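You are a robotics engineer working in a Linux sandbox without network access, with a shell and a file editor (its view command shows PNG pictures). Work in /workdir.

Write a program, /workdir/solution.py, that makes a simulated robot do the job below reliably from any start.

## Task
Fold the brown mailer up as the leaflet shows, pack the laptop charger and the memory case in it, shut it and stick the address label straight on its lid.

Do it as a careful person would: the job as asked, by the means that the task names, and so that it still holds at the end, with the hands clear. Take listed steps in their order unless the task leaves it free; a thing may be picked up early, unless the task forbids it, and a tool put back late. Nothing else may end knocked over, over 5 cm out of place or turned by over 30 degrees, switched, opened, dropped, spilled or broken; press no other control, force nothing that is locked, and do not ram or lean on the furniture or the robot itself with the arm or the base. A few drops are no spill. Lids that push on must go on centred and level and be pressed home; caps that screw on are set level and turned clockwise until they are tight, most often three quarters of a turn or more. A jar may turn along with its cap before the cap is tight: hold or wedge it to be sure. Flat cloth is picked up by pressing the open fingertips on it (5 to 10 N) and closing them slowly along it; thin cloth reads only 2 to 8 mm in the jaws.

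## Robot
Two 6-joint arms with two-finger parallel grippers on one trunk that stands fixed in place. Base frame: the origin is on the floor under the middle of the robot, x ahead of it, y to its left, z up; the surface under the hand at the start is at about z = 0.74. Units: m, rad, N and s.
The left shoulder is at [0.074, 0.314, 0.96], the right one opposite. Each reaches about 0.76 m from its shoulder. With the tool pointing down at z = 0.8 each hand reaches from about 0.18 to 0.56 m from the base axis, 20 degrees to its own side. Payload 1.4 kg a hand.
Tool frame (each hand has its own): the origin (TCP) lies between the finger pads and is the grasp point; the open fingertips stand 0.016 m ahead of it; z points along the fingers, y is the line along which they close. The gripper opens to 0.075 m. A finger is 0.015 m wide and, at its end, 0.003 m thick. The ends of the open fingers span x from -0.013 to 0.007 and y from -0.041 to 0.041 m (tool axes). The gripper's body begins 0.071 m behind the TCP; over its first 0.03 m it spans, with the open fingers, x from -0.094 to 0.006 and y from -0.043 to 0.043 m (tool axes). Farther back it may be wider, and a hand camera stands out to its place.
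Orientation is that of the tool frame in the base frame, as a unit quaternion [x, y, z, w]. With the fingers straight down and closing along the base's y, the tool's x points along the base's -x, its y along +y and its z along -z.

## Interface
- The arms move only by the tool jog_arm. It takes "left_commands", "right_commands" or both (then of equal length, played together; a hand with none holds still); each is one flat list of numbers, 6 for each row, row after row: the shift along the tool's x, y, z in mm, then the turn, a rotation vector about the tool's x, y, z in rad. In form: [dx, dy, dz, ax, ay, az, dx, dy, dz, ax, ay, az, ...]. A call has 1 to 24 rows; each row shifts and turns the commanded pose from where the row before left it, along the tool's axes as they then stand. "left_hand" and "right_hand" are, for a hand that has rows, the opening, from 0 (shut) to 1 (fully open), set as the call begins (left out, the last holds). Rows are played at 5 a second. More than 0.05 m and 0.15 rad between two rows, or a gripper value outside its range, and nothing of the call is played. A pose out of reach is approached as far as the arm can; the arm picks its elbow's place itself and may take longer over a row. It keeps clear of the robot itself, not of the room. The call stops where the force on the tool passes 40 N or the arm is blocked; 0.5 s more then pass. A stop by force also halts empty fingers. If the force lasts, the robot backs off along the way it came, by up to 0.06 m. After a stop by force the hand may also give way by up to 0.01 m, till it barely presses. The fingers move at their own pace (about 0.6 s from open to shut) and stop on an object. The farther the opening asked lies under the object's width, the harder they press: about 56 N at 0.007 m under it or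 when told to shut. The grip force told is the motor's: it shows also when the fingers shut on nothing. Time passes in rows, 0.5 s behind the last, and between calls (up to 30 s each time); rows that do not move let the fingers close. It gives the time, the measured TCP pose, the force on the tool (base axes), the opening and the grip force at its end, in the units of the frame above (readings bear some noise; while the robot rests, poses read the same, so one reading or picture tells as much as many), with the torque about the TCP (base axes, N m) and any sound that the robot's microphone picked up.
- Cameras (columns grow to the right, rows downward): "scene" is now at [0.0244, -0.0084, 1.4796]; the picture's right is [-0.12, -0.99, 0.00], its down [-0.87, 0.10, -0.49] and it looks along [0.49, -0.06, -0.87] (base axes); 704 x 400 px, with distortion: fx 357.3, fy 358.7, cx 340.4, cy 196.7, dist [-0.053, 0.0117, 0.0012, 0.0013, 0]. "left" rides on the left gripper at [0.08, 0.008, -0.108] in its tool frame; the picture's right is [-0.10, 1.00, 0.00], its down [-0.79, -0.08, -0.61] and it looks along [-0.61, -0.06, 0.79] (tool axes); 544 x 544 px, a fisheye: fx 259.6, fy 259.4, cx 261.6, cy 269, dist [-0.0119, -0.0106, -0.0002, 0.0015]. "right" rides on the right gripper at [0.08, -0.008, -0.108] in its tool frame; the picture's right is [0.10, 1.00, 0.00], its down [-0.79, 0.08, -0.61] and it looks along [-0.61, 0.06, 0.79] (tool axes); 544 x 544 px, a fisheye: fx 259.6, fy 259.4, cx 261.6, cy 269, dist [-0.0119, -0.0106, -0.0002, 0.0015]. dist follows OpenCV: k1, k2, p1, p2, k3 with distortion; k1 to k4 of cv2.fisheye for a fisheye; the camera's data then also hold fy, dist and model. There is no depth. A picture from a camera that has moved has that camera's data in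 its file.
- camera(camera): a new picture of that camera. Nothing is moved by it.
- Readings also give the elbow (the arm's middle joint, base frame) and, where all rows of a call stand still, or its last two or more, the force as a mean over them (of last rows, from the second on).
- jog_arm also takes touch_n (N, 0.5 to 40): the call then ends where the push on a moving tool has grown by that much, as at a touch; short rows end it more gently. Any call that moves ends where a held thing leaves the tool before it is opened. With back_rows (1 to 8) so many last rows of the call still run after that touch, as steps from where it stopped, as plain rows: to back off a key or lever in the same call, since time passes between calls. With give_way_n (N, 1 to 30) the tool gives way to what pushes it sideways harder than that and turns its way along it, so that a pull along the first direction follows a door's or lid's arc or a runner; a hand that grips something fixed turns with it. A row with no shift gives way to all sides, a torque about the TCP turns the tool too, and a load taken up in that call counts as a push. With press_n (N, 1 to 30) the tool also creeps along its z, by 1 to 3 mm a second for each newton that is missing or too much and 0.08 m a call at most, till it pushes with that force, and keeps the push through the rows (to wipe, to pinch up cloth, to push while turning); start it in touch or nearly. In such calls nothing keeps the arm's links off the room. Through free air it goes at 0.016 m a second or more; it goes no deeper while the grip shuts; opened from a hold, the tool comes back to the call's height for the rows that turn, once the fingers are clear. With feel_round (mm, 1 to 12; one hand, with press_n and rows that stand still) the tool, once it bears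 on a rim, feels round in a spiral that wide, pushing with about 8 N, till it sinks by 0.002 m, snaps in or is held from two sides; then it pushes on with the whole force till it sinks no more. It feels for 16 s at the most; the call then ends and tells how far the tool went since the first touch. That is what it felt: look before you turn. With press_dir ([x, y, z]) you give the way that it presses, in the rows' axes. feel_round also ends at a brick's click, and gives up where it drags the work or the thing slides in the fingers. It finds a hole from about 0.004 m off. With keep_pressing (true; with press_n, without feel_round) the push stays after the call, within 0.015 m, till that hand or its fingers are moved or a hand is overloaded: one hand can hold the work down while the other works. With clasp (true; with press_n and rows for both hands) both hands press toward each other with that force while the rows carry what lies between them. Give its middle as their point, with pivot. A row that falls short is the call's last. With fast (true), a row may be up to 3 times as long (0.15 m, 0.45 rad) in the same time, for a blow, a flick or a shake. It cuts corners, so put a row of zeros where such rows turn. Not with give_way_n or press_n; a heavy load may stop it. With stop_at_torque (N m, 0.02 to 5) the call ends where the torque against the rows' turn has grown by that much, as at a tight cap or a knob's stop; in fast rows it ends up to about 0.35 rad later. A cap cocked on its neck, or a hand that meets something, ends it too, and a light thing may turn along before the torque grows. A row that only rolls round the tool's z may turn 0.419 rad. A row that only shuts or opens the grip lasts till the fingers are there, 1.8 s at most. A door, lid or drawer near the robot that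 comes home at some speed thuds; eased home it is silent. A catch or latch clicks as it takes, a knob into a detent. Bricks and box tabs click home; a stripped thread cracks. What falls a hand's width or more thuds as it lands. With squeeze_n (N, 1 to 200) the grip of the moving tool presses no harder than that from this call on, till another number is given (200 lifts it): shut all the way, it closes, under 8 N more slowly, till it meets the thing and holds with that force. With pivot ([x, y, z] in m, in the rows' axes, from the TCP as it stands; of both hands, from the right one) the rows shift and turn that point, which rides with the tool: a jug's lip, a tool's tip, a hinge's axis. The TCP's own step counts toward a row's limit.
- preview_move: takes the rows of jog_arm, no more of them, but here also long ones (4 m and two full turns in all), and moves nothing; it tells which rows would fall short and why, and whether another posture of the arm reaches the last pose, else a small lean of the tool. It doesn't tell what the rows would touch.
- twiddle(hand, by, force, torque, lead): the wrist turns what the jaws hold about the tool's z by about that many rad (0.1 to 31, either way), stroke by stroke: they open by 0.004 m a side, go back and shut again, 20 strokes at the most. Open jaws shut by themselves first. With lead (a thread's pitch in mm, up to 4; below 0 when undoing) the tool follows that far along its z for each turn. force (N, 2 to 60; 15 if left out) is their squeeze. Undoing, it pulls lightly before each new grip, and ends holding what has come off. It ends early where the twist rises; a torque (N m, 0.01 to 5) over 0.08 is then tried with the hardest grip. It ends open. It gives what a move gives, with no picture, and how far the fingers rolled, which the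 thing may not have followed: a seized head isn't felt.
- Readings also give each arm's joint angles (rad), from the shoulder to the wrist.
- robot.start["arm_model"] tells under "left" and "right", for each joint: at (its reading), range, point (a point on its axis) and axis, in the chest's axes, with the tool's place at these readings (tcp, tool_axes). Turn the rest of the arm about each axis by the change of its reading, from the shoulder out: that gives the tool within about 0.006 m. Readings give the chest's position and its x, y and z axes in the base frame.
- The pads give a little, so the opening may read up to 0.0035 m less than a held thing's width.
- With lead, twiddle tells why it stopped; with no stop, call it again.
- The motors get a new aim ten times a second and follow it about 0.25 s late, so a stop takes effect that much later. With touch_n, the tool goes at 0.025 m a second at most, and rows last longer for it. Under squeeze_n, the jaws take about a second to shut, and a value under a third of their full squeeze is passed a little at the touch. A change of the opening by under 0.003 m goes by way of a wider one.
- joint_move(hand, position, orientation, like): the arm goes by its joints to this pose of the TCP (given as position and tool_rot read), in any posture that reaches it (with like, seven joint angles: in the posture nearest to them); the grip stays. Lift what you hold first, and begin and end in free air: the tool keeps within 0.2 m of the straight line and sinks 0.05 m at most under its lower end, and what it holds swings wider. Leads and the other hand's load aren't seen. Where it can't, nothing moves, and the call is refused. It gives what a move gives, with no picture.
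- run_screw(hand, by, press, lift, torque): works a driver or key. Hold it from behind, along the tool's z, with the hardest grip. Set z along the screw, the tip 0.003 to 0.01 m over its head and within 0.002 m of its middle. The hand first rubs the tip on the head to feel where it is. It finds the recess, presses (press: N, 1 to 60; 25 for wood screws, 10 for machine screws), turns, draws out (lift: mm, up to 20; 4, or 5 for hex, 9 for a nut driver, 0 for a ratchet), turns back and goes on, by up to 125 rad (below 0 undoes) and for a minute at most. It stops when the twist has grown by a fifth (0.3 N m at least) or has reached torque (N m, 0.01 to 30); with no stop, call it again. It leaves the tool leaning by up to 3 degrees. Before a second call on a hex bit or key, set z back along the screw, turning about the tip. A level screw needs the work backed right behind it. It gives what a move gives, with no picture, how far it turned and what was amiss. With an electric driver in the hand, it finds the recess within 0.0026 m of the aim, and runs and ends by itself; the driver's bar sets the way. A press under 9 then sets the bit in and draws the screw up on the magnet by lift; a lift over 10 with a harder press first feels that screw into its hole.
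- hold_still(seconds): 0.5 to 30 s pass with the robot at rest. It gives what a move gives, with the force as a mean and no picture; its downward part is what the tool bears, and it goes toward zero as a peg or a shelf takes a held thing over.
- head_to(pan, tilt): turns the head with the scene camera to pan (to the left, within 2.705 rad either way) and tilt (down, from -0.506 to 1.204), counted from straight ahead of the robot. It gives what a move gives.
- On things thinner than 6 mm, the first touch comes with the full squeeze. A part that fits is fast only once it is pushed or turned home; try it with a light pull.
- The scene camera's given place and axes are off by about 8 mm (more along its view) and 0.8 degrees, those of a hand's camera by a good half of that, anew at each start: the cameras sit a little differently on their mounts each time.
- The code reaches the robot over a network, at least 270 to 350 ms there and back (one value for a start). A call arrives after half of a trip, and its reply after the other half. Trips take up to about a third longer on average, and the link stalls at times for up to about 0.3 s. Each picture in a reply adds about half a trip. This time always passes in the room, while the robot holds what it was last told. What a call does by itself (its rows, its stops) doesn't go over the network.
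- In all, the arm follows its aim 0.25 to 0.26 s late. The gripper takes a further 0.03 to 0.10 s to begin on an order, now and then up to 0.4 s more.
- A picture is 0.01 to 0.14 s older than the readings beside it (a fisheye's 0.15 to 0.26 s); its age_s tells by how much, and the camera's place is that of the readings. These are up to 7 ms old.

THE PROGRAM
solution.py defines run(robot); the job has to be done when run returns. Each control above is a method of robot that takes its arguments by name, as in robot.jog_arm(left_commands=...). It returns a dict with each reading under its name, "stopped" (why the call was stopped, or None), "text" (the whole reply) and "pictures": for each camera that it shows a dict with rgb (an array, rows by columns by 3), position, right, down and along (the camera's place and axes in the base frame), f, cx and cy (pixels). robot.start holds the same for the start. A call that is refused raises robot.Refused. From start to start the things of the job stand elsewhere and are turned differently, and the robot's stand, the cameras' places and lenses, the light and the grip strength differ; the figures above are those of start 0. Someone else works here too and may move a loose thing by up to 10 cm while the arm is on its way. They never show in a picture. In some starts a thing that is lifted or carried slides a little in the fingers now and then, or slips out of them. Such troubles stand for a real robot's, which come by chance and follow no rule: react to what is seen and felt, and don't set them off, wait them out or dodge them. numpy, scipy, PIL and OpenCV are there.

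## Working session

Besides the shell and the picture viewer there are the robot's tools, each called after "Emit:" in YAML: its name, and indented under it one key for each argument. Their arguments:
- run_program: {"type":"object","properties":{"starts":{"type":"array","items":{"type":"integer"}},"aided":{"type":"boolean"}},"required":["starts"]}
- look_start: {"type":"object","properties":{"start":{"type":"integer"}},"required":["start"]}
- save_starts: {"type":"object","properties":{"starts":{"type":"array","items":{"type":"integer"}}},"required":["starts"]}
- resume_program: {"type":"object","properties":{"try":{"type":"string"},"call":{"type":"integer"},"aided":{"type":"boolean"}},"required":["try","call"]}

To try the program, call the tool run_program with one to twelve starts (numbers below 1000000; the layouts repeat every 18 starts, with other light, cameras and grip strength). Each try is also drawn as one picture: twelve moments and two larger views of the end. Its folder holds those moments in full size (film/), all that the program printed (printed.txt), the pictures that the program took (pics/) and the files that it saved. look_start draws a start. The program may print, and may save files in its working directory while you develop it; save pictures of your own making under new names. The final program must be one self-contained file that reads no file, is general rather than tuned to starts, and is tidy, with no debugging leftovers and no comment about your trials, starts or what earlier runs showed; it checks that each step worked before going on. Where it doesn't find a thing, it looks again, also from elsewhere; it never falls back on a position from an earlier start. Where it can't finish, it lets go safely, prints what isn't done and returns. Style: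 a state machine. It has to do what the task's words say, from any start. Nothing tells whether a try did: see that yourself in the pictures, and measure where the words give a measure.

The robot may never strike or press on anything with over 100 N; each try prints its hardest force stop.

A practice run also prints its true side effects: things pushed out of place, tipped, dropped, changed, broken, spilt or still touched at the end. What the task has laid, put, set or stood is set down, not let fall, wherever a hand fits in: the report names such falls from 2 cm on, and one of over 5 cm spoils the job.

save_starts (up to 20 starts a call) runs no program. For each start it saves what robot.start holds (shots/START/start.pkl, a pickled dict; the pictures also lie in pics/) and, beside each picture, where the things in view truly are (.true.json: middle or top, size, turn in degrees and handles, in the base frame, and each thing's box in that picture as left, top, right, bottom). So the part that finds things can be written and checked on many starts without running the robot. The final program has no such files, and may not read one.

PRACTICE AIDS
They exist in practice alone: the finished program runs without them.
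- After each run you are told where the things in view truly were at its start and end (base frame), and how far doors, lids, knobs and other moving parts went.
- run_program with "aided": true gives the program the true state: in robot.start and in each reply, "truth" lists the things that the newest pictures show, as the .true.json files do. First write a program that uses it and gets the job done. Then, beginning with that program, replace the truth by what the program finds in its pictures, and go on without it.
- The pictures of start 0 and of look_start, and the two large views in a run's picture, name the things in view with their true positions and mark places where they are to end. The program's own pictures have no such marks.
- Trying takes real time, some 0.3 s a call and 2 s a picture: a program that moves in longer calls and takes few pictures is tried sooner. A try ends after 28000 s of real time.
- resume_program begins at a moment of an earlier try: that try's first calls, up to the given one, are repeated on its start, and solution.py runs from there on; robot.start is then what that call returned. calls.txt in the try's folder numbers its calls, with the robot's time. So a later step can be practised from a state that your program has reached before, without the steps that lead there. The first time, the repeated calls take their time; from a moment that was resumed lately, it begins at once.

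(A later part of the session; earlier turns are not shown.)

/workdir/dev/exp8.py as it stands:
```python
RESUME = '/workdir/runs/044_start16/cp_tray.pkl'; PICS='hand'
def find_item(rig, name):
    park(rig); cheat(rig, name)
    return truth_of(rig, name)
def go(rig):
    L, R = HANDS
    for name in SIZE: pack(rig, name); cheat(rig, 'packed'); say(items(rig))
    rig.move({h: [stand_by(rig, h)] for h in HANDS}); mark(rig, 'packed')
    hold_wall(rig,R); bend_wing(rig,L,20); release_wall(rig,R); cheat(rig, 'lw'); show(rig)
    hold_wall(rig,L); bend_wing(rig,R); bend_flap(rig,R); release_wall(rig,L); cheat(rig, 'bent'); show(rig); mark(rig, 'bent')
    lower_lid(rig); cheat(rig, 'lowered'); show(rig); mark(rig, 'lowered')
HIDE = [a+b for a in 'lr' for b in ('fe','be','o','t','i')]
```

View /workdir/tmp/b.png

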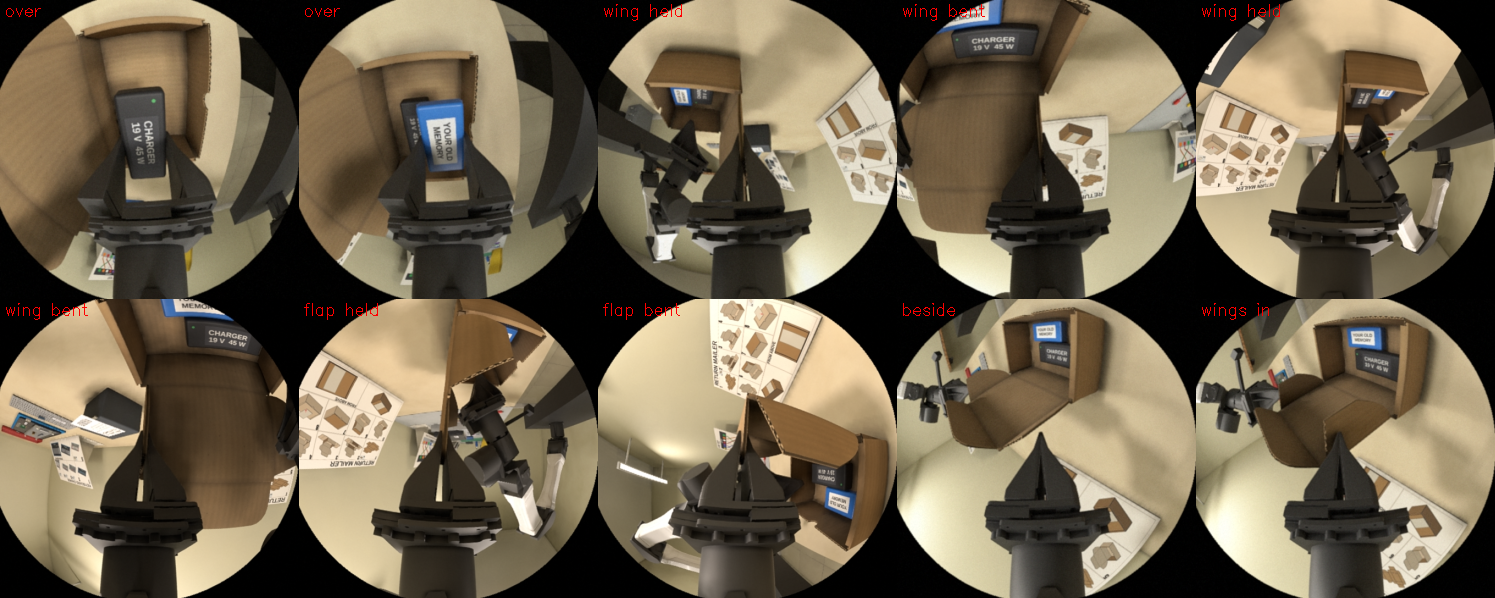

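```bash
cd /workdir; ls; ls dev sim; wc -l dev/*.py; cat dev/lid.py; cat exp8.py
```

```text
__pycache__
build.sh
dev
pics
runs
shots
sim
solution.py
start0
tmp
dev:
arm.py
base.py
blank.py
dbg.py
exp1.py
exp2.py
exp3.py
exp4.py
exp5.py
exp6.py
exp7.py
exp8.py
fold.py
lid.py
pack.py
place.py
rig.py

sim:
g1.py
harness.py
reach.py
replica.py
t1.py
t2.py
t3.py
t4.py
t5.py
t6.py
  118 dev/arm.py
  176 dev/base.py
  129 dev/blank.py
   76 dev/dbg.py
   56 dev/exp1.py
   33 dev/exp2.py
   32 dev/exp3.py
   17 dev/exp4.py
   11 dev/exp5.py
    9 dev/exp6.py
   12 dev/exp7.py
   12 dev/exp8.py
  228 dev/fold.py
   81 dev/lid.py
   63 dev/pack.py
   66 dev/place.py
  107 dev/rig.py
 1226 total


# ---------------------------------------------------------------- the lid
def on_lid(rise, s, x, depth=0.0):
    """The place s along the lid when it stands at that angle over the box, and so far off its inner face."""
    c, n = cs(rise)
    return np.array([x, 68 - s * c - depth * n, 64 + s * n - depth * c])


def on_wing(rise, angle, s, r, off=0.0):
    c, n = cs(angle)
    return on_lid(rise, s, 87.3 + r * c + off * n, r * n - off * c)


def on_flap(rise, angle, x, r, off=0.0):
    c, n = cs(angle)
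    return on_lid(rise, 119.7 + r * c + off * n, x, r * n - off * c)


def hold_wall(rig, hand):
    axes = facing(-90, 0, 28)
    rig.move({hand: [rig.at(hand, (95, -8, z), axes) for z in (110, 75, 42)]}, grip={hand: 0.04}, speed=0.15)
    rig.move({hand: [rig.at(hand, (95, -8, 42), axes)]}, grip={hand: 0.006}, rest=2)
    show(rig, 'wall held', hand)


def release_wall(rig, hand):
    rig.move({hand: [rig.arms[hand].true_pose()]}, grip={hand: 0.04}, rest=1)
    rig.move({hand: [rig.at(hand, (95, -15, 110), facing(-90, 0, 28)), stand_by(rig, hand)]})


def bend_wing(rig, hand, start=0):
    def pose(angle, r=24, s=72):
        return rig.at(hand, on_wing(96, angle, s, r), rx(-6) @ rz(-angle) @ facing(0, 45))

    rig.move({hand: [pose(start, 105, 140), pose(start, 60, 108), pose(start)]}, grip={hand: 0.075})
    rig.move({hand: [pose(start)]}, grip={hand: 0}, rest=3)
    show(rig, 'wing held', hand, pic=True)
    rig.move({hand: [pose(a) for a in np.linspace(start, 108, 10)]}, speed=0.1)
    show(rig, 'wing bent', hand, pic=True)
    rig.move({hand: [pose(a) for a in (95, 80, 65, 52)]}, speed=0.1)
    rig.move({hand: [pose(52)]}, grip={hand: 0.04}, rest=1)
    rig.move({hand: [pose(52, 60, 108), pose(45, 95, 130), stand_by(rig, hand)]})
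    show(rig, 'wing done', hand)


def bend_flap(rig, hand):
    def pose(rise, angle, r=28):
        return rig.at(hand, on_flap(rise, angle, 50 + 0.8 * (r - 28), r), rx(90 - rise + angle) @ facing(0, 48))

    rig.move({hand: [rig.at(hand, (170, 0, 260), facing(0, 40)), pose(96, 0, 85), pose(96, 0)]}, grip={hand: 0.075})
    rig.move({hand: [pose(96, 0)]}, grip={hand: 0}, rest=3)
    show(rig, 'flap held', hand, pic=True)
    rig.move({hand: [pose(96 + a / 8, a) for a in np.linspace(0, 112, 10)]}, speed=0.1)
    show(rig, 'flap bent', hand, pic=True)
    rig.move({hand: [pose(105, a) for a in (100, 85, 70, 56)]}, speed=0.1)
    rig.move({hand: [pose(105, 56)]}, grip={hand: 0.04}, rest=1)
    rig.move({hand: [pose(105, 56, 85), stand_by(rig, hand)]})
    show(rig, 'flap done', hand)


def lower_lid(rig):
    """A fingertip on each wing turns it in, and both draw the lid down until the wings are between the walls."""
    def poses(rise, angle, force=0.0, off=4):
        c, n = cs(angle)
        push = force * (on_wing(rise, angle, 0, 0, -1) - on_wing(rise, angle, 0, 0))
        return {h: rig.at(h, on_wing(rise, angle, 92, 30, off), facing(-90, 55, 12), push=push) for h in HANDS}

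    def go(steps, **options):
        rig.move({h: [step[h] for step in steps] for h in HANDS}, **options)

    go([poses(100, 70, off=90), poses(100, 55, off=30)], grip=dict.fromkeys(HANDS, 0))
    show(rig, 'beside', *HANDS, pic=True)
    go([poses(100, 55), poses(97, 75, 1.5), poses(92, 96, 3.5)], speed=0.06)
    show(rig, 'wings in', *HANDS, pic=True)
    for rise in (80, 68, 56, 44, 32):
        go([poses(rise + 6, 96, 3.5), poses(rise, 96, 3.5)], speed=0.06)
        show(rig, f'rise {rise}', *HANDS)
    go([poses(32, 90), poses(36, 90, off=40)], speed=0.1)
    rig.move({h: [stand_by(rig, h)] for h in HANDS})
    show(rig, 'lowered', *HANDS)cat: exp8.py: No such file or directory
```

```bash
cd /workdir; cat dev/rig.py dev/fold.py dev/dbg.py
```

```text
LOST = "left the tool"


class Rig:
    """The robot, moved by true poses of its tools."""

    def __init__(self, robot):
        self.robot = robot
        self.arms = {h: Arm(robot.start, h) for h in HANDS}
        for h, arm in self.arms.items():
            arm.seat = inv(arm.reading) @ Picture(robot.start["pictures"][h]).pose
        self.reply = robot.start

    def note(self, reply):
        self.reply = reply
        for arm in self.arms.values():
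            arm.read(reply)
        return reply

    def wait(self, seconds=0.5):
        return self.note(self.robot.hold_still(seconds=seconds))

    def at(self, hand, tip, axes, finger=0.0, push=None, point=TIP):
        """The pose with the fingertip at that place (mm, box frame), pushing with that force.

        Everything is given as for the right hand, and mirrored for the left. finger: the tip's offset along the tool's y.
        """
        flip = np.array([-self.arms[hand].side, 1, 1])
        place = (np.asarray(tip, float) - axes @ (1000 * point + [0, finger, 0])) / 1000
        pose = self.box @ frame(flip * place, flip[:, None] * axes * flip[[1, 0, 2]])
        return pose if push is None else self.arms[hand].pushing(pose, self.box[:3, :3] @ (flip * push), point)

    def tip(self, hand, finger=0.0, point=TIP):
        """Where the fingertip is, in the terms of at()."""
        arm = self.arms[hand]
        return 1000 * apply(inv(self.box) @ arm.true_pose(), point - [0, arm.side * finger / 1000, 0]) * [-arm.side, 1, 1]

    def heard(self, sound):
        return any(line.startswith("heard") and sound in line for line in self.reply["text"].split("\n"))

    def picture(self, camera):
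        return Picture(self.robot.camera(camera=camera)["pictures"][camera])

    def move(self, paths, speed=0.2, grip=None, rest=0, carrying=False, **options):
        """Leads each hand through its true poses, the hands in step. Gives the reason if it was stopped."""
        paths = {h: [self.arms[h].goal] + list(p) for h, p in paths.items()}
        legs = max(len(p) for p in paths.values()) - 1
        paths = {h: p + p[-1:] * (legs + 1 - len(p)) for h, p in paths.items()}
        angles = {h: [self.arms[h].aimed] for h in paths}
        step, turn = min(speed / 5, 0.036), min(0.05 + speed * 0.4, 0.11)
        for k in range(legs):
            gaps = [inv(p[k]) @ p[k + 1] for p in paths.values()]
            n = max(max(np.linalg.norm(g[:3, 3]) / step, np.linalg.norm(logrot(g[:3, :3])) / turn) for g in gaps)
            n = max(1, int(np.ceil(n - 1e-3)))
            for h, p in paths.items():
                for i in range(1, n + 1):
                    q, miss = self.arms[h].solve(blend(p[k], p[k + 1], i / n), angles[h][-1])
                    if miss > 0.003 and i == n: say('MISS', h, k, round(miss * 1000), q * 57.3)
                    if miss > 0.025:
                        raise Trouble(f"the {h} hand cannot reach {np.round(p[k + 1][:3, 3], 3)}")
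                    angles[h].append(q)
        for q in angles.values():
            q += q[-1:] * rest
        total = len(next(iter(angles.values()))) - 1
        size = int(np.ceil(total / np.ceil(total / 24)))
        for first in range(0, total, size):
            aims = {h: arm.goal for h, arm in self.arms.items()}
            stopped = self.play({h: q[first + 1:first + size + 1] for h, q in angles.items()}, grip or {}, options)
            if stopped and LOST in stopped and not carrying:
                # Card slipping from between the fingers is no fault: both hands take up what they were doing.
                done = min(first + int(re.search(r"in row (\d+)", self.reply["text"]).group(1)), total)
                left = {h: [arm.true_pose(q) for q in angles[h][done:]] if h in angles else [aims[h]]
                        for h, arm in self.arms.items()}
                return self.move(left, speed, grip, **options)
            if stopped:
                return stopped
        return None

    def play(self, angles, grip, options):
        """One call of jog_arm, which also keeps track of where the commands now lie."""
        call, poses = dict(options), {}
        for h, qs in angles.items():
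            arm = self.arms[h]
            poses[h] = [arm.command] + [arm.chain.forward(q)[0] for q in arm.leading(qs)]
            steps = [inv(a) @ b for a, b in zip(poses[h], poses[h][1:])]
            call[h + "_commands"] = [float(v) for d in steps for v in np.r_[d[:3, 3] * 1000, logrot(d[:3, :3])]]
            if h in grip:
                call[h + "_hand"] = float(np.clip(grip[h] / 0.075, 0, 1))
        reply = self.note(self.robot.jog_arm(**call))
        short = [h for h in angles if f"{h} hand out of reach" in reply["text"]]
        for h, arm in self.arms.items():
            if reply["stopped"] or h in short:
                arm.rest()
            elif h in angles:
                arm.command = poses[h][-1]
        return reply["stopped"] or ("out of reach" if short else None)


def facing(camera, out=0.0, back=0.0):
    """Tool axes in the box frame: fingers down, the camera towards that bearing, the wrist leaning out and back."""
    return ry(out) @ rx(back) @ rz(camera + 180) @ DOWN


class Trouble(Exception):
    """A step did not work."""


# ---------------------------------------------------------------- folding
# Places are in mm in the box frame, written for the right hand (Rig.at mirrors them for the left).
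OTHER = {"left": "right", "right": "left"}
TOP = 1000 * CARD


def cs(deg):
    return np.cos(np.radians(deg)), np.sin(np.radians(deg))


def stand_by(rig, hand):
    return rig.at(hand, (230, -40, 170), facing(-30, 10))


def bear_down(rig, hand, force):
    """Presses down with that force from where the hand touches."""
    arm = rig.arms[hand]
    rig.move({hand: [arm.pushing(arm.true_pose(), np.array([0, 0, -force]))]}, speed=0.15)


def hold(rig, hand, spot, axes, force=22, over=100):
    """Pins the mailer to the table with the shut fingers."""
    x, y = spot
    rig.move({hand: [rig.at(hand, (x, y, over), axes)]}, grip={hand: 0})
    rig.move({hand: [rig.at(hand, (x, y, 20), axes), rig.at(hand, (x, y, -2), axes)]}, speed=0.15)
    bear_down(rig, hand, force)
    show(rig, 'hold', hand)


def let_go(rig, hand, lift=100):
    """Takes the load off without shifting what the hand rests on, and lifts the hand."""
    here = rig.arms[hand].true_pose()
    rig.move({hand: [here, frame([0, 0, lift / 1000]) @ here]}, speed=0.15)


def nick(rig, hand, edge, camera, outward, length, lean=0, force=21):
    """Starts a crease: one fingertip pins the blank, the other pad takes the panel's edge, and the hand rolls.

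    outward: the bearing from the crease to the edge, length: how far that is.
    """
    arm, way, edge = rig.arms[hand], np.append(cs(outward), 0), np.append(edge, 0.0)
    finger = np.sign(facing(camera)[:, 1] @ way)

    def axes(roll):
        return rz(outward) @ ry(-roll) @ facing(camera - outward, 0, lean)

    def by_pad(span, roll, gap=0.0, z=0, force=20):
        return rig.at(hand, edge + gap * way + [0, 0, z], axes(roll), finger * span / 2, (0, 0, -force))

    def by_pin(roll):
        return rig.at(hand, edge - length * way + [0, 0, TOP], axes(roll), -finger * length / 2, (0, 0, -force))

    rig.move({hand: [by_pad(75, -2.5, 6, z, 0) for z in (90, 18, 9, 5, 2, 0, -2)]}, grip={hand: 0.075})
    rig.move({hand: [by_pad(75, -2.5, 6)]}, speed=0.12)
    show(rig, f'down {rig.tip(hand, finger * 37.3)}', hand, pic=True)
    rig.move({hand: [by_pad(52, -2.5, -5)] * 3 + [by_pad(52, -8, -3, force=15)]}, grip={hand: 0.052}, speed=0.06)
    edge += ((rig.tip(hand, finger * 500 * arm.width) - edge) @ way) * way
    show(rig, f"felt {arm.squeeze} {edge}", hand, pic=True)
    rig.move({hand: [by_pad(75, -8, -2, force=15)] * 3 + [by_pad(75, -2.5)]}, grip={hand: 0.075}, speed=0.06)
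    show(rig, f'open {rig.tip(hand, finger * 37.3)}', hand, pic=True)
    rig.move({hand: [by_pin(-2.5)] * 2 + [by_pin(r) for r in np.arange(3.5, 42, 6)]}, grip={hand: (length - 1.5) / 1000})
    show(rig, f"roll {arm.squeeze}", hand, pic=True)
    rig.move({hand: [by_pin(r) for r in (30, 15)]})
    here = arm.true_pose()
    rig.move({hand: [here, frame([0, 0, 0.004]) @ here]}, speed=0.15)
    rig.move({hand: [frame([0, 0, z]) @ here for z in (0.006, 0.008, 0.03, 0.1)]}, grip={hand: 0.075})
    show(rig, 'nicked', hand)


def on_wall(side, x, angle, r, off):
    """The place r along the front (-1) or back (1) wall when it is raised by the angle, and off its outer face."""
    c, s = cs(angle)
    return np.array([x, side * (61.5 + r * c + off * s), 1.4 + r * s - off * c])


def wall_push(side, angle):
    c, s = cs(angle)
    return np.interp(angle, (10, 110, 144), (0, 5, 10)) * np.array([0, -side * s, c])


def raise_back(rig, hand):
    holder = OTHER[hand]

    def pose(tip, lean, yaw, roll, push=None):
        return rig.at(hand, tip, rz(yaw) @ facing(-90, lean) @ rz(roll), push=push)

    def behind(x, angle, r, *turns):
        return pose(on_wall(1, x, angle, r, 6), *turns, push=wall_push(1, angle) * min(1, 55 / r) ** 2)

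    rig.move({hand: [rig.at(hand, (190, 100, 110), facing(-60, 30)), pose((185, 180, 50), 58, -28, 0)]}, grip={hand: 0})
    hold(rig, holder, (40, -36), facing(0, 0, 28), 26)
    rig.move({hand: [pose((165, 192, 5), 58, -28, 0)]}, speed=0.1)
    show(rig, 'beside', hand, pic=True)
    rig.move({hand: [pose((112, 198, 5), 58, -28, 0)]}, speed=0.08)
    show(rig, 'under', hand, pic=True)
    rig.move({hand: [behind(104, 14, 134, 60, -24, 10), behind(100, 28, 128, 64, -18, 22), behind(100, 50, 120, 70, -4, 35), behind(96, 70, 112, 70, 8, 25)]}, speed=0.1)
    show(rig, 'lift', hand, pic=True)
    rig.move({hand: [behind(88, 78, 90, 68, 12, 20), behind(72, 85, 58, 65, 12, 12)]}, speed=0.1)
    show(rig, 'slide', hand, pic=True)
    rig.move({hand: [behind(70, 100, 52, 60, 8, 0), behind(70, 118, 52, 55, 0, -8), behind(70, 144, 52, 52, -5, -15)]}, speed=0.1)
    show(rig, 'over', hand, holder, pic=True)
    rig.wait(8)
    rig.move({hand: [pose(on_wall(1, 72, a, 54, 8), *turns) for a, *turns in ((115, 55, 0, -8), (90, 62, 10, 10), (62, 66, 10, 22))]
              + [pose((185, 115, 70), 58, -5, 5), rig.at(hand, (230, 40, 130), facing(-60, 25)), stand_by(rig, hand)]}, speed=0.15)
    let_go(rig, holder, 120)
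    rig.move({holder: [stand_by(rig, holder)]})
    show(rig, 'back done', hand, pic=True)


def raise_front(rig, hand):
    holder = OTHER[hand]
    axes = facing(0, 30, 4)

    def ahead(z, push=None, y=-134):
        return rig.at(hand, (76, y, z), axes, 37.5, push)

    def pad(angle, push=None):
        tip = on_wall(-1, 76, angle, 63, 1.4) - [0, 0, 12] if angle <= 90 else on_wall(-1, 76, angle, 53, 1.4)
        return rig.at(hand, tip, axes, 37.5, push)

    rig.move({hand: [ahead(90, y=-110), ahead(60)]}, grip={hand: 0.075})
    hold(rig, holder, (8, 15), facing(-90, 18, 20), 22, 120)
    rig.move({hand: [ahead(20), ahead(4)]}, speed=0.1)
    show(rig, 'before', hand, pic=True)
    for a in (15, 30, 45, 60, 75, 90):
        rig.move({hand: [pad(a, (0, 3, 1))]}, speed=0.08)
        show(rig, f'{a} {rig.tip(hand, 37.5)}', hand, holder)
    show(rig, f'upright {rig.tip(hand, 37.5)}', hand, pic=True)
    rig.move({hand: [pad(a, wall_push(-1, a)) for a in (105, 120, 132, 144)]}, speed=0.08)
    show(rig, 'over', hand, holder, pic=True)
    rig.wait(8)
    rig.move({hand: [pad(a) for a in (120, 100, 80, 60)] + [rig.at(hand, (85, -100, 100), axes, 37.5), stand_by(rig, hand)]}, speed=0.15)
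    let_go(rig, holder, 130)
    show(rig, 'front done', hand, pic=True)


def hold_middle(rig, hand):
    hold(rig, hand, (15, 5), facing(-90, 18, 18), 22, 120)


def turn_ears(rig, hand):
    def behind(side, angle, axes, force=0.0, off=5, r=45):
        (c, s), (cw, sw) = cs(angle), cs(84)
        inward = np.array([0, -side * sw, cw])
        along, across = c * np.array([1, 0, 0]) + s * inward, c * inward - s * np.array([1, 0, 0])
        return rig.at(hand, on_wall(side, 95, 84, 20, 0) + r * along - off * across, axes, push=force * across)

    back = [(0, -90, 38, 0), (30, -90, 45, 10), (60, -90, 50, 22), (90, -95, 45, 30), (120, -105, 32, 33), (138, -115, 24, 33), (155, -115, 22, 33)]
    rig.move({hand: [rig.at(hand, (190, 70, 120), facing(-80, 30)), rig.at(hand, (162, 92, 70), facing(-90, 38)),
                     behind(1, 0, facing(-90, 38), off=22)]}, grip={hand: 0})
    show(rig, 'behind', hand, pic=True)
    rig.move({hand: [behind(1, a, facing(*turns), a / 70) for a, *turns in back]}, speed=0.1, rest=5)
    show(rig, 'back ear', hand, pic=True)
    rig.move({hand: [behind(1, a, facing(-110, 28, 30)) for a in (135, 115, 90, 65)] + [rig.at(hand, (140, 0, 85), facing(-120, 20, 15))]}, speed=0.15)
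    front = [(0, -150, 10, 8), (30, -145, 12, 10), (60, -130, 15, 10), (90, -115, 18, 6), (120, -100, 16, 2), (138, -90, 12, 0), (150, -90, 12, 0)]
    rig.move({hand: [rig.at(hand, (150, -90, 85), facing(-150, 10, 5)), behind(-1, 0, facing(-150, 10, 5), off=24)]})
    show(rig, 'ahead', hand, pic=True)
    rig.move({hand: [behind(-1, a, facing(*turns), a / 70) for a, *turns in front]}, speed=0.1, rest=5)
    show(rig, 'front ear', hand, pic=True)
    rig.move({hand: [behind(-1, a, facing(-90, 15, 8), r=42) for a in (135, 115, 90, 65)] + [rig.at(hand, (150, -20, 100), facing(-90, 12, 8))]}, speed=0.15)
    show(rig, 'ears done', hand)


def straighten_walls(rig, hand):
    """Turning the ears leaves both walls leaning out; a push sets them up again."""
    def behind(tip, lean, yaw, roll, push=None):
        return rig.at(hand, tip, rz(yaw) @ facing(-90, lean) @ rz(roll), push=push)

    def ahead(tip, push=None):
        return rig.at(hand, tip, facing(-150, 10, 5), push=push)

    clear = ahead(on_wall(-1, 76, 55, 56, 16))
    rig.move({hand: [ahead((110, -90, 100)), ahead((80, -114, 80)), clear]}, grip={hand: 0})
    rig.move({hand: [ahead(on_wall(-1, 76, 92, 45, 6), (0, 2, 0))]}, speed=0.08, rest=3)
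    show(rig, 'front up', hand, pic=True)
    rig.move({hand: [ahead((76, -90, 48)), ahead((90, -90, 100))]})
    way = [rig.at(hand, (190, 100, 110), facing(-60, 30)), behind((160, 130, 60), 58, -5, 5), behind(on_wall(1, 75, 60, 50, 12), 62, 8, 15)]
    rig.move({hand: [rig.at(hand, (190, 0, 120), facing(-90, 20))] + way})
    rig.move({hand: [behind(on_wall(1, 75, 92, 50, 6), 62, 8, 10, (0, -2, 0))]}, speed=0.08, rest=3)
    show(rig, 'back up', hand, pic=True)
    rig.move({hand: way[::-1]})
    show(rig, 'straight', hand)


# The inner fingertip's x and z, the opening, the hand's lean outward and backward, and its push.
ROLL = [(92, 110, 60, 45, 24, (-1, 0)), (76, 104, 60, 48, 24, (-0.7, -0.5)), (63, 94, 60, 45, 24, (-0.7, -1)),
        (53, 80, 60, 36, 25, (-1, -1.5)), (50, 66, 57, 26, 27, (-1, -2)), (51, 50, 52, 20, 30, (-1, -3)),
        (55, 37, 47, 14, 34, (-1, -3)), (63, 28, 38, 8, 38, (-1, -3)), (73, 24, 28, 4, 41, (-1, -2)),
        (82, 23, 19, 0, 44, (-1, -1))]


def roll_side(rig, hand):
    def inner(x, z, lean, width=0, push=(0, 0), back=22):
        return rig.at(hand, (x, 24, z), facing(-90, lean, back), width / 2, (push[0], 0, push[1]))

    rig.move({hand: [inner(225, 100, 15), inner(245, 35, 30), inner(240, 5, 35)]}, grip={hand: 0})
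    rig.move({hand: [inner(222, 5, 35, push=(-1, 0))]}, speed=0.08)
    arc = [(98 + r * c, r * s, (-s, c)) for (c, s), r in zip(map(cs, (15, 30, 45, 60, 75)), (119, 116, 114, 113, 112))]
    rig.move({hand: [inner(x, z, 35, push=push) for x, z, push in arc[:3]]}, speed=0.1)
    for (x, z, push), width, lean in zip(arc[3:], (30, 60), (38, 42)):
        rig.move({hand: [inner(x, z, lean, width, push)]}, grip={hand: width / 1000})
    for x, z, width, lean, back, push in ROLL:
        rig.move({hand: [inner(x, z, lean, width, push, back)]}, grip={hand: width / 1000}, speed=0.1)
        if z < 70: show(rig, f'roll {rig.tip(hand, width / 2)}', hand)
    mark(rig, 'rolled' + hand)
    rig.move({hand: [inner(90, 22, 0, 10, back=45)]}, grip={hand: 0.009}, speed=0.06, rest=2)
    show(rig, f'shut {rig.tip(hand, 0, PALM)}', hand)
    press_home(rig, hand)
    rig.move({hand: [rig.arms[hand].true_pose()]})
    rig.move({hand: [inner(95, 22, 0, back=46)]}, grip={hand: 0.034}, rest=1)
    rig.move({hand: [inner(95, 85, 0, back=28), rig.at(hand, (110, -10, 120), facing(-90, 10, 15))]})
    show(rig, 'side done', hand)


def press_home(rig, hand):
    """With the rolled wall between the fingers, the edge of the palm pushes its top down until the tabs click."""
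    arm, force = rig.arms[hand], 10
    x, y, _ = rig.tip(hand, point=PALM)
    for _ in range(10):
        pose = rig.at(hand, (x, y, 72), facing(-90, 0, 45), push=(-0.1 * force, 0, -force), point=PALM)
        stopped = rig.move({hand: [pose]}, speed=0.05, rest=6)
        show(rig, f'press {force:.0f} {rig.tip(hand, 0, PALM)} {arm.width*1000:.1f} {arm.squeeze}', hand)
        if rig.heard("click"):
            return True
        force += -2 if stopped else np.clip(0.6 * (37 - np.linalg.norm(arm.force)), 1, 6)
    return False


import pickle, time, os, sys, traceback
np.set_printoptions(precision=1, suppress=True, linewidth=200)
LOG = []; DEFL = []; PICS = None
class Counted:
    def __init__(s, robot, n=0): s._r = robot; s.n = n; s.start = robot.start; s.Refused = robot.Refused; s.truth = robot.start.get('truth')
    def __getattr__(s, k):
        f = getattr(s._r, k)
        def g(**a):
            s.n += 1
            r = f(**a)
            s.truth = r.get('truth', s.truth)
            return r
        return g
OUT = []; HIDE = ()
def say(*a):
    OUT.append(' '.join(str(x) for x in a)); open('out.txt','a').write(OUT[-1]+'\n')
def extras(r):
    return [l[:60] for l in r['text'].split('\n') if not l.startswith(('left_','right_','chest','head','t:')) and 'joints allow' not in l and not l.startswith('stops so far')]
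SHORT = {'front wall':'F','back wall':'B','lid':'L','tuck flap':'T'}
for _a in ('left','right'):
    for _n,_k in (('front ear','fe'),('back ear','be'),('outer wall','o'),('wall top','t'),('inner wall','i'),('lid wing','w')): SHORT[_a+' '+_n] = _a[0]+_k
def angles(rig, thr=1.5):
    T = rig.robot.truth or []
    s = ' '.join(sorted(f"{SHORT[t['name'][13:]]}={t['now']:.0f}" for t in T if t['name'][13:] in SHORT and 'now' in t and abs(t['now'])>thr and SHORT[t['name'][13:]] not in HIDE))
    for t in T:
        if t['name']=='brown mailer': s += f" |{t['centre'][0]*1000:.0f},{t['centre'][1]*1000:.0f},{t['yaw']:.0f}" + (f" tilt{t['tilt']}" if t['tilt']>1 else '')
    return s
def show(rig, tag='', *hands, pic=False):
    o = f"#{rig.robot.n} {tag}"
    for h in hands:
        a = rig.arms[h]; F = (rig.box[:3,:3].T@a.force)*[-a.side,1,1]
        o += f" {h[0]}({','.join(f'{x:.0f}' for x in rig.tip(h))})F({','.join(f'{x:.0f}' for x in F)})w{a.width*1000:.0f}"
    say(o, angles(rig), *extras(rig.reply))
    if pic and PICS: shot(rig, hands[0] if PICS=='hand' else PICS, tag)
_play = Rig.play
def _logged(self, angles, grip, options):
    q0 = {h: self.arms[h].q for h in angles}
    r = _play(self, angles, grip, options)
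    for h in angles: a = self.arms[h]; DEFL.append(dict(h=h, n=getattr(self.robot,'n',0), q0=q0[h], path=np.array(angles[h]), lead=a.lead, q=a.q, F=a.force, M=self.reply[h+'_wrist_torque']))
    return r
Rig.play = _logged
def shot(rig, c, tag=''):
    p = rig.robot.camera(camera=c)
    LOG.append(dict(cam=c, tag=tag, n=rig.robot.n, pic=p['pictures'][c], truth=p.get('truth'), q={h:a.q for h,a in rig.arms.items()}, w={h:a.width for h,a in rig.arms.items()}, box=getattr(rig,'box',None)))
    return Picture(p['pictures'][c])
def state(rig):
    d = {k:v for k,v in rig.__dict__.items() if k not in ('robot','arms')}
    d['reply'] = {k:v for k,v in rig.reply.items() if k!='pictures'}
    return dict(rig=d, arms={h:{k:v for k,v in a.__dict__.items() if k!='chain'} for h,a in rig.arms.items()}, chains={h:a.chain.__dict__ for h,a in rig.arms.items()}, n=rig.robot.n)
def mark(rig, name):
    pickle.dump(state(rig), open(f'cp_{name}.pkl','wb')); say('MARK', name, rig.robot.n, 't', rig.reply['t'])
def restore(robot, path, cls=None):
    d = pickle.load(open(path,'rb')); d = d.get('state', d)
    rig = (cls or Rig).__new__(cls or Rig); rig.__dict__.update(d['rig']); rig.robot = Counted(robot, d['n']); rig.arms = {}
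    for h in HANDS:
        a = Arm.__new__(Arm); a.__dict__.update(d['arms'][h]); a.chain = Chain.__new__(Chain); a.chain.__dict__.update(d['chains'][h]); rig.arms[h] = a
    return rig
def run(robot):
    rig = restore(robot, RESUME) if RESUME else Rig(Counted(robot))
    try: go(rig)
    except Exception: say(traceback.format_exc()[-900:])
    finally: pickle.dump(dict(log=LOG, defl=DEFL, state=state(rig)), open('log.pkl','wb'))
def true_box(rig):
    t = {x['name']: x for x in rig.robot.truth}['brown mailer']
    return frame([t['centre'][0], t['centre'][1], TABLE], rz(t['yaw']))
def cheat(rig, tag=''):
    shot(rig, 'scene', tag)
    if not hasattr(rig, 'off'): rig.off = rig.box @ inv(true_box(rig))
    rig.box = rig.off @ true_box(rig)
def truth_of(rig, name):
    t = {x['name']: x for x in rig.robot.truth}[name]
    return rig.off @ frame([t['centre'][0], t['centre'][1], TABLE], rz(t['yaw']))
def items(rig):
    return ' '.join(f"{t['name'][:3]}{apply(inv(true_box(rig)), t['centre'])*1000}y{t['yaw']-np.degrees(logrot(true_box(rig)[:3,:3])[2]):.0f}t{t['tilt']}" for t in rig.robot.truth if t['name'] in SIZE)
```

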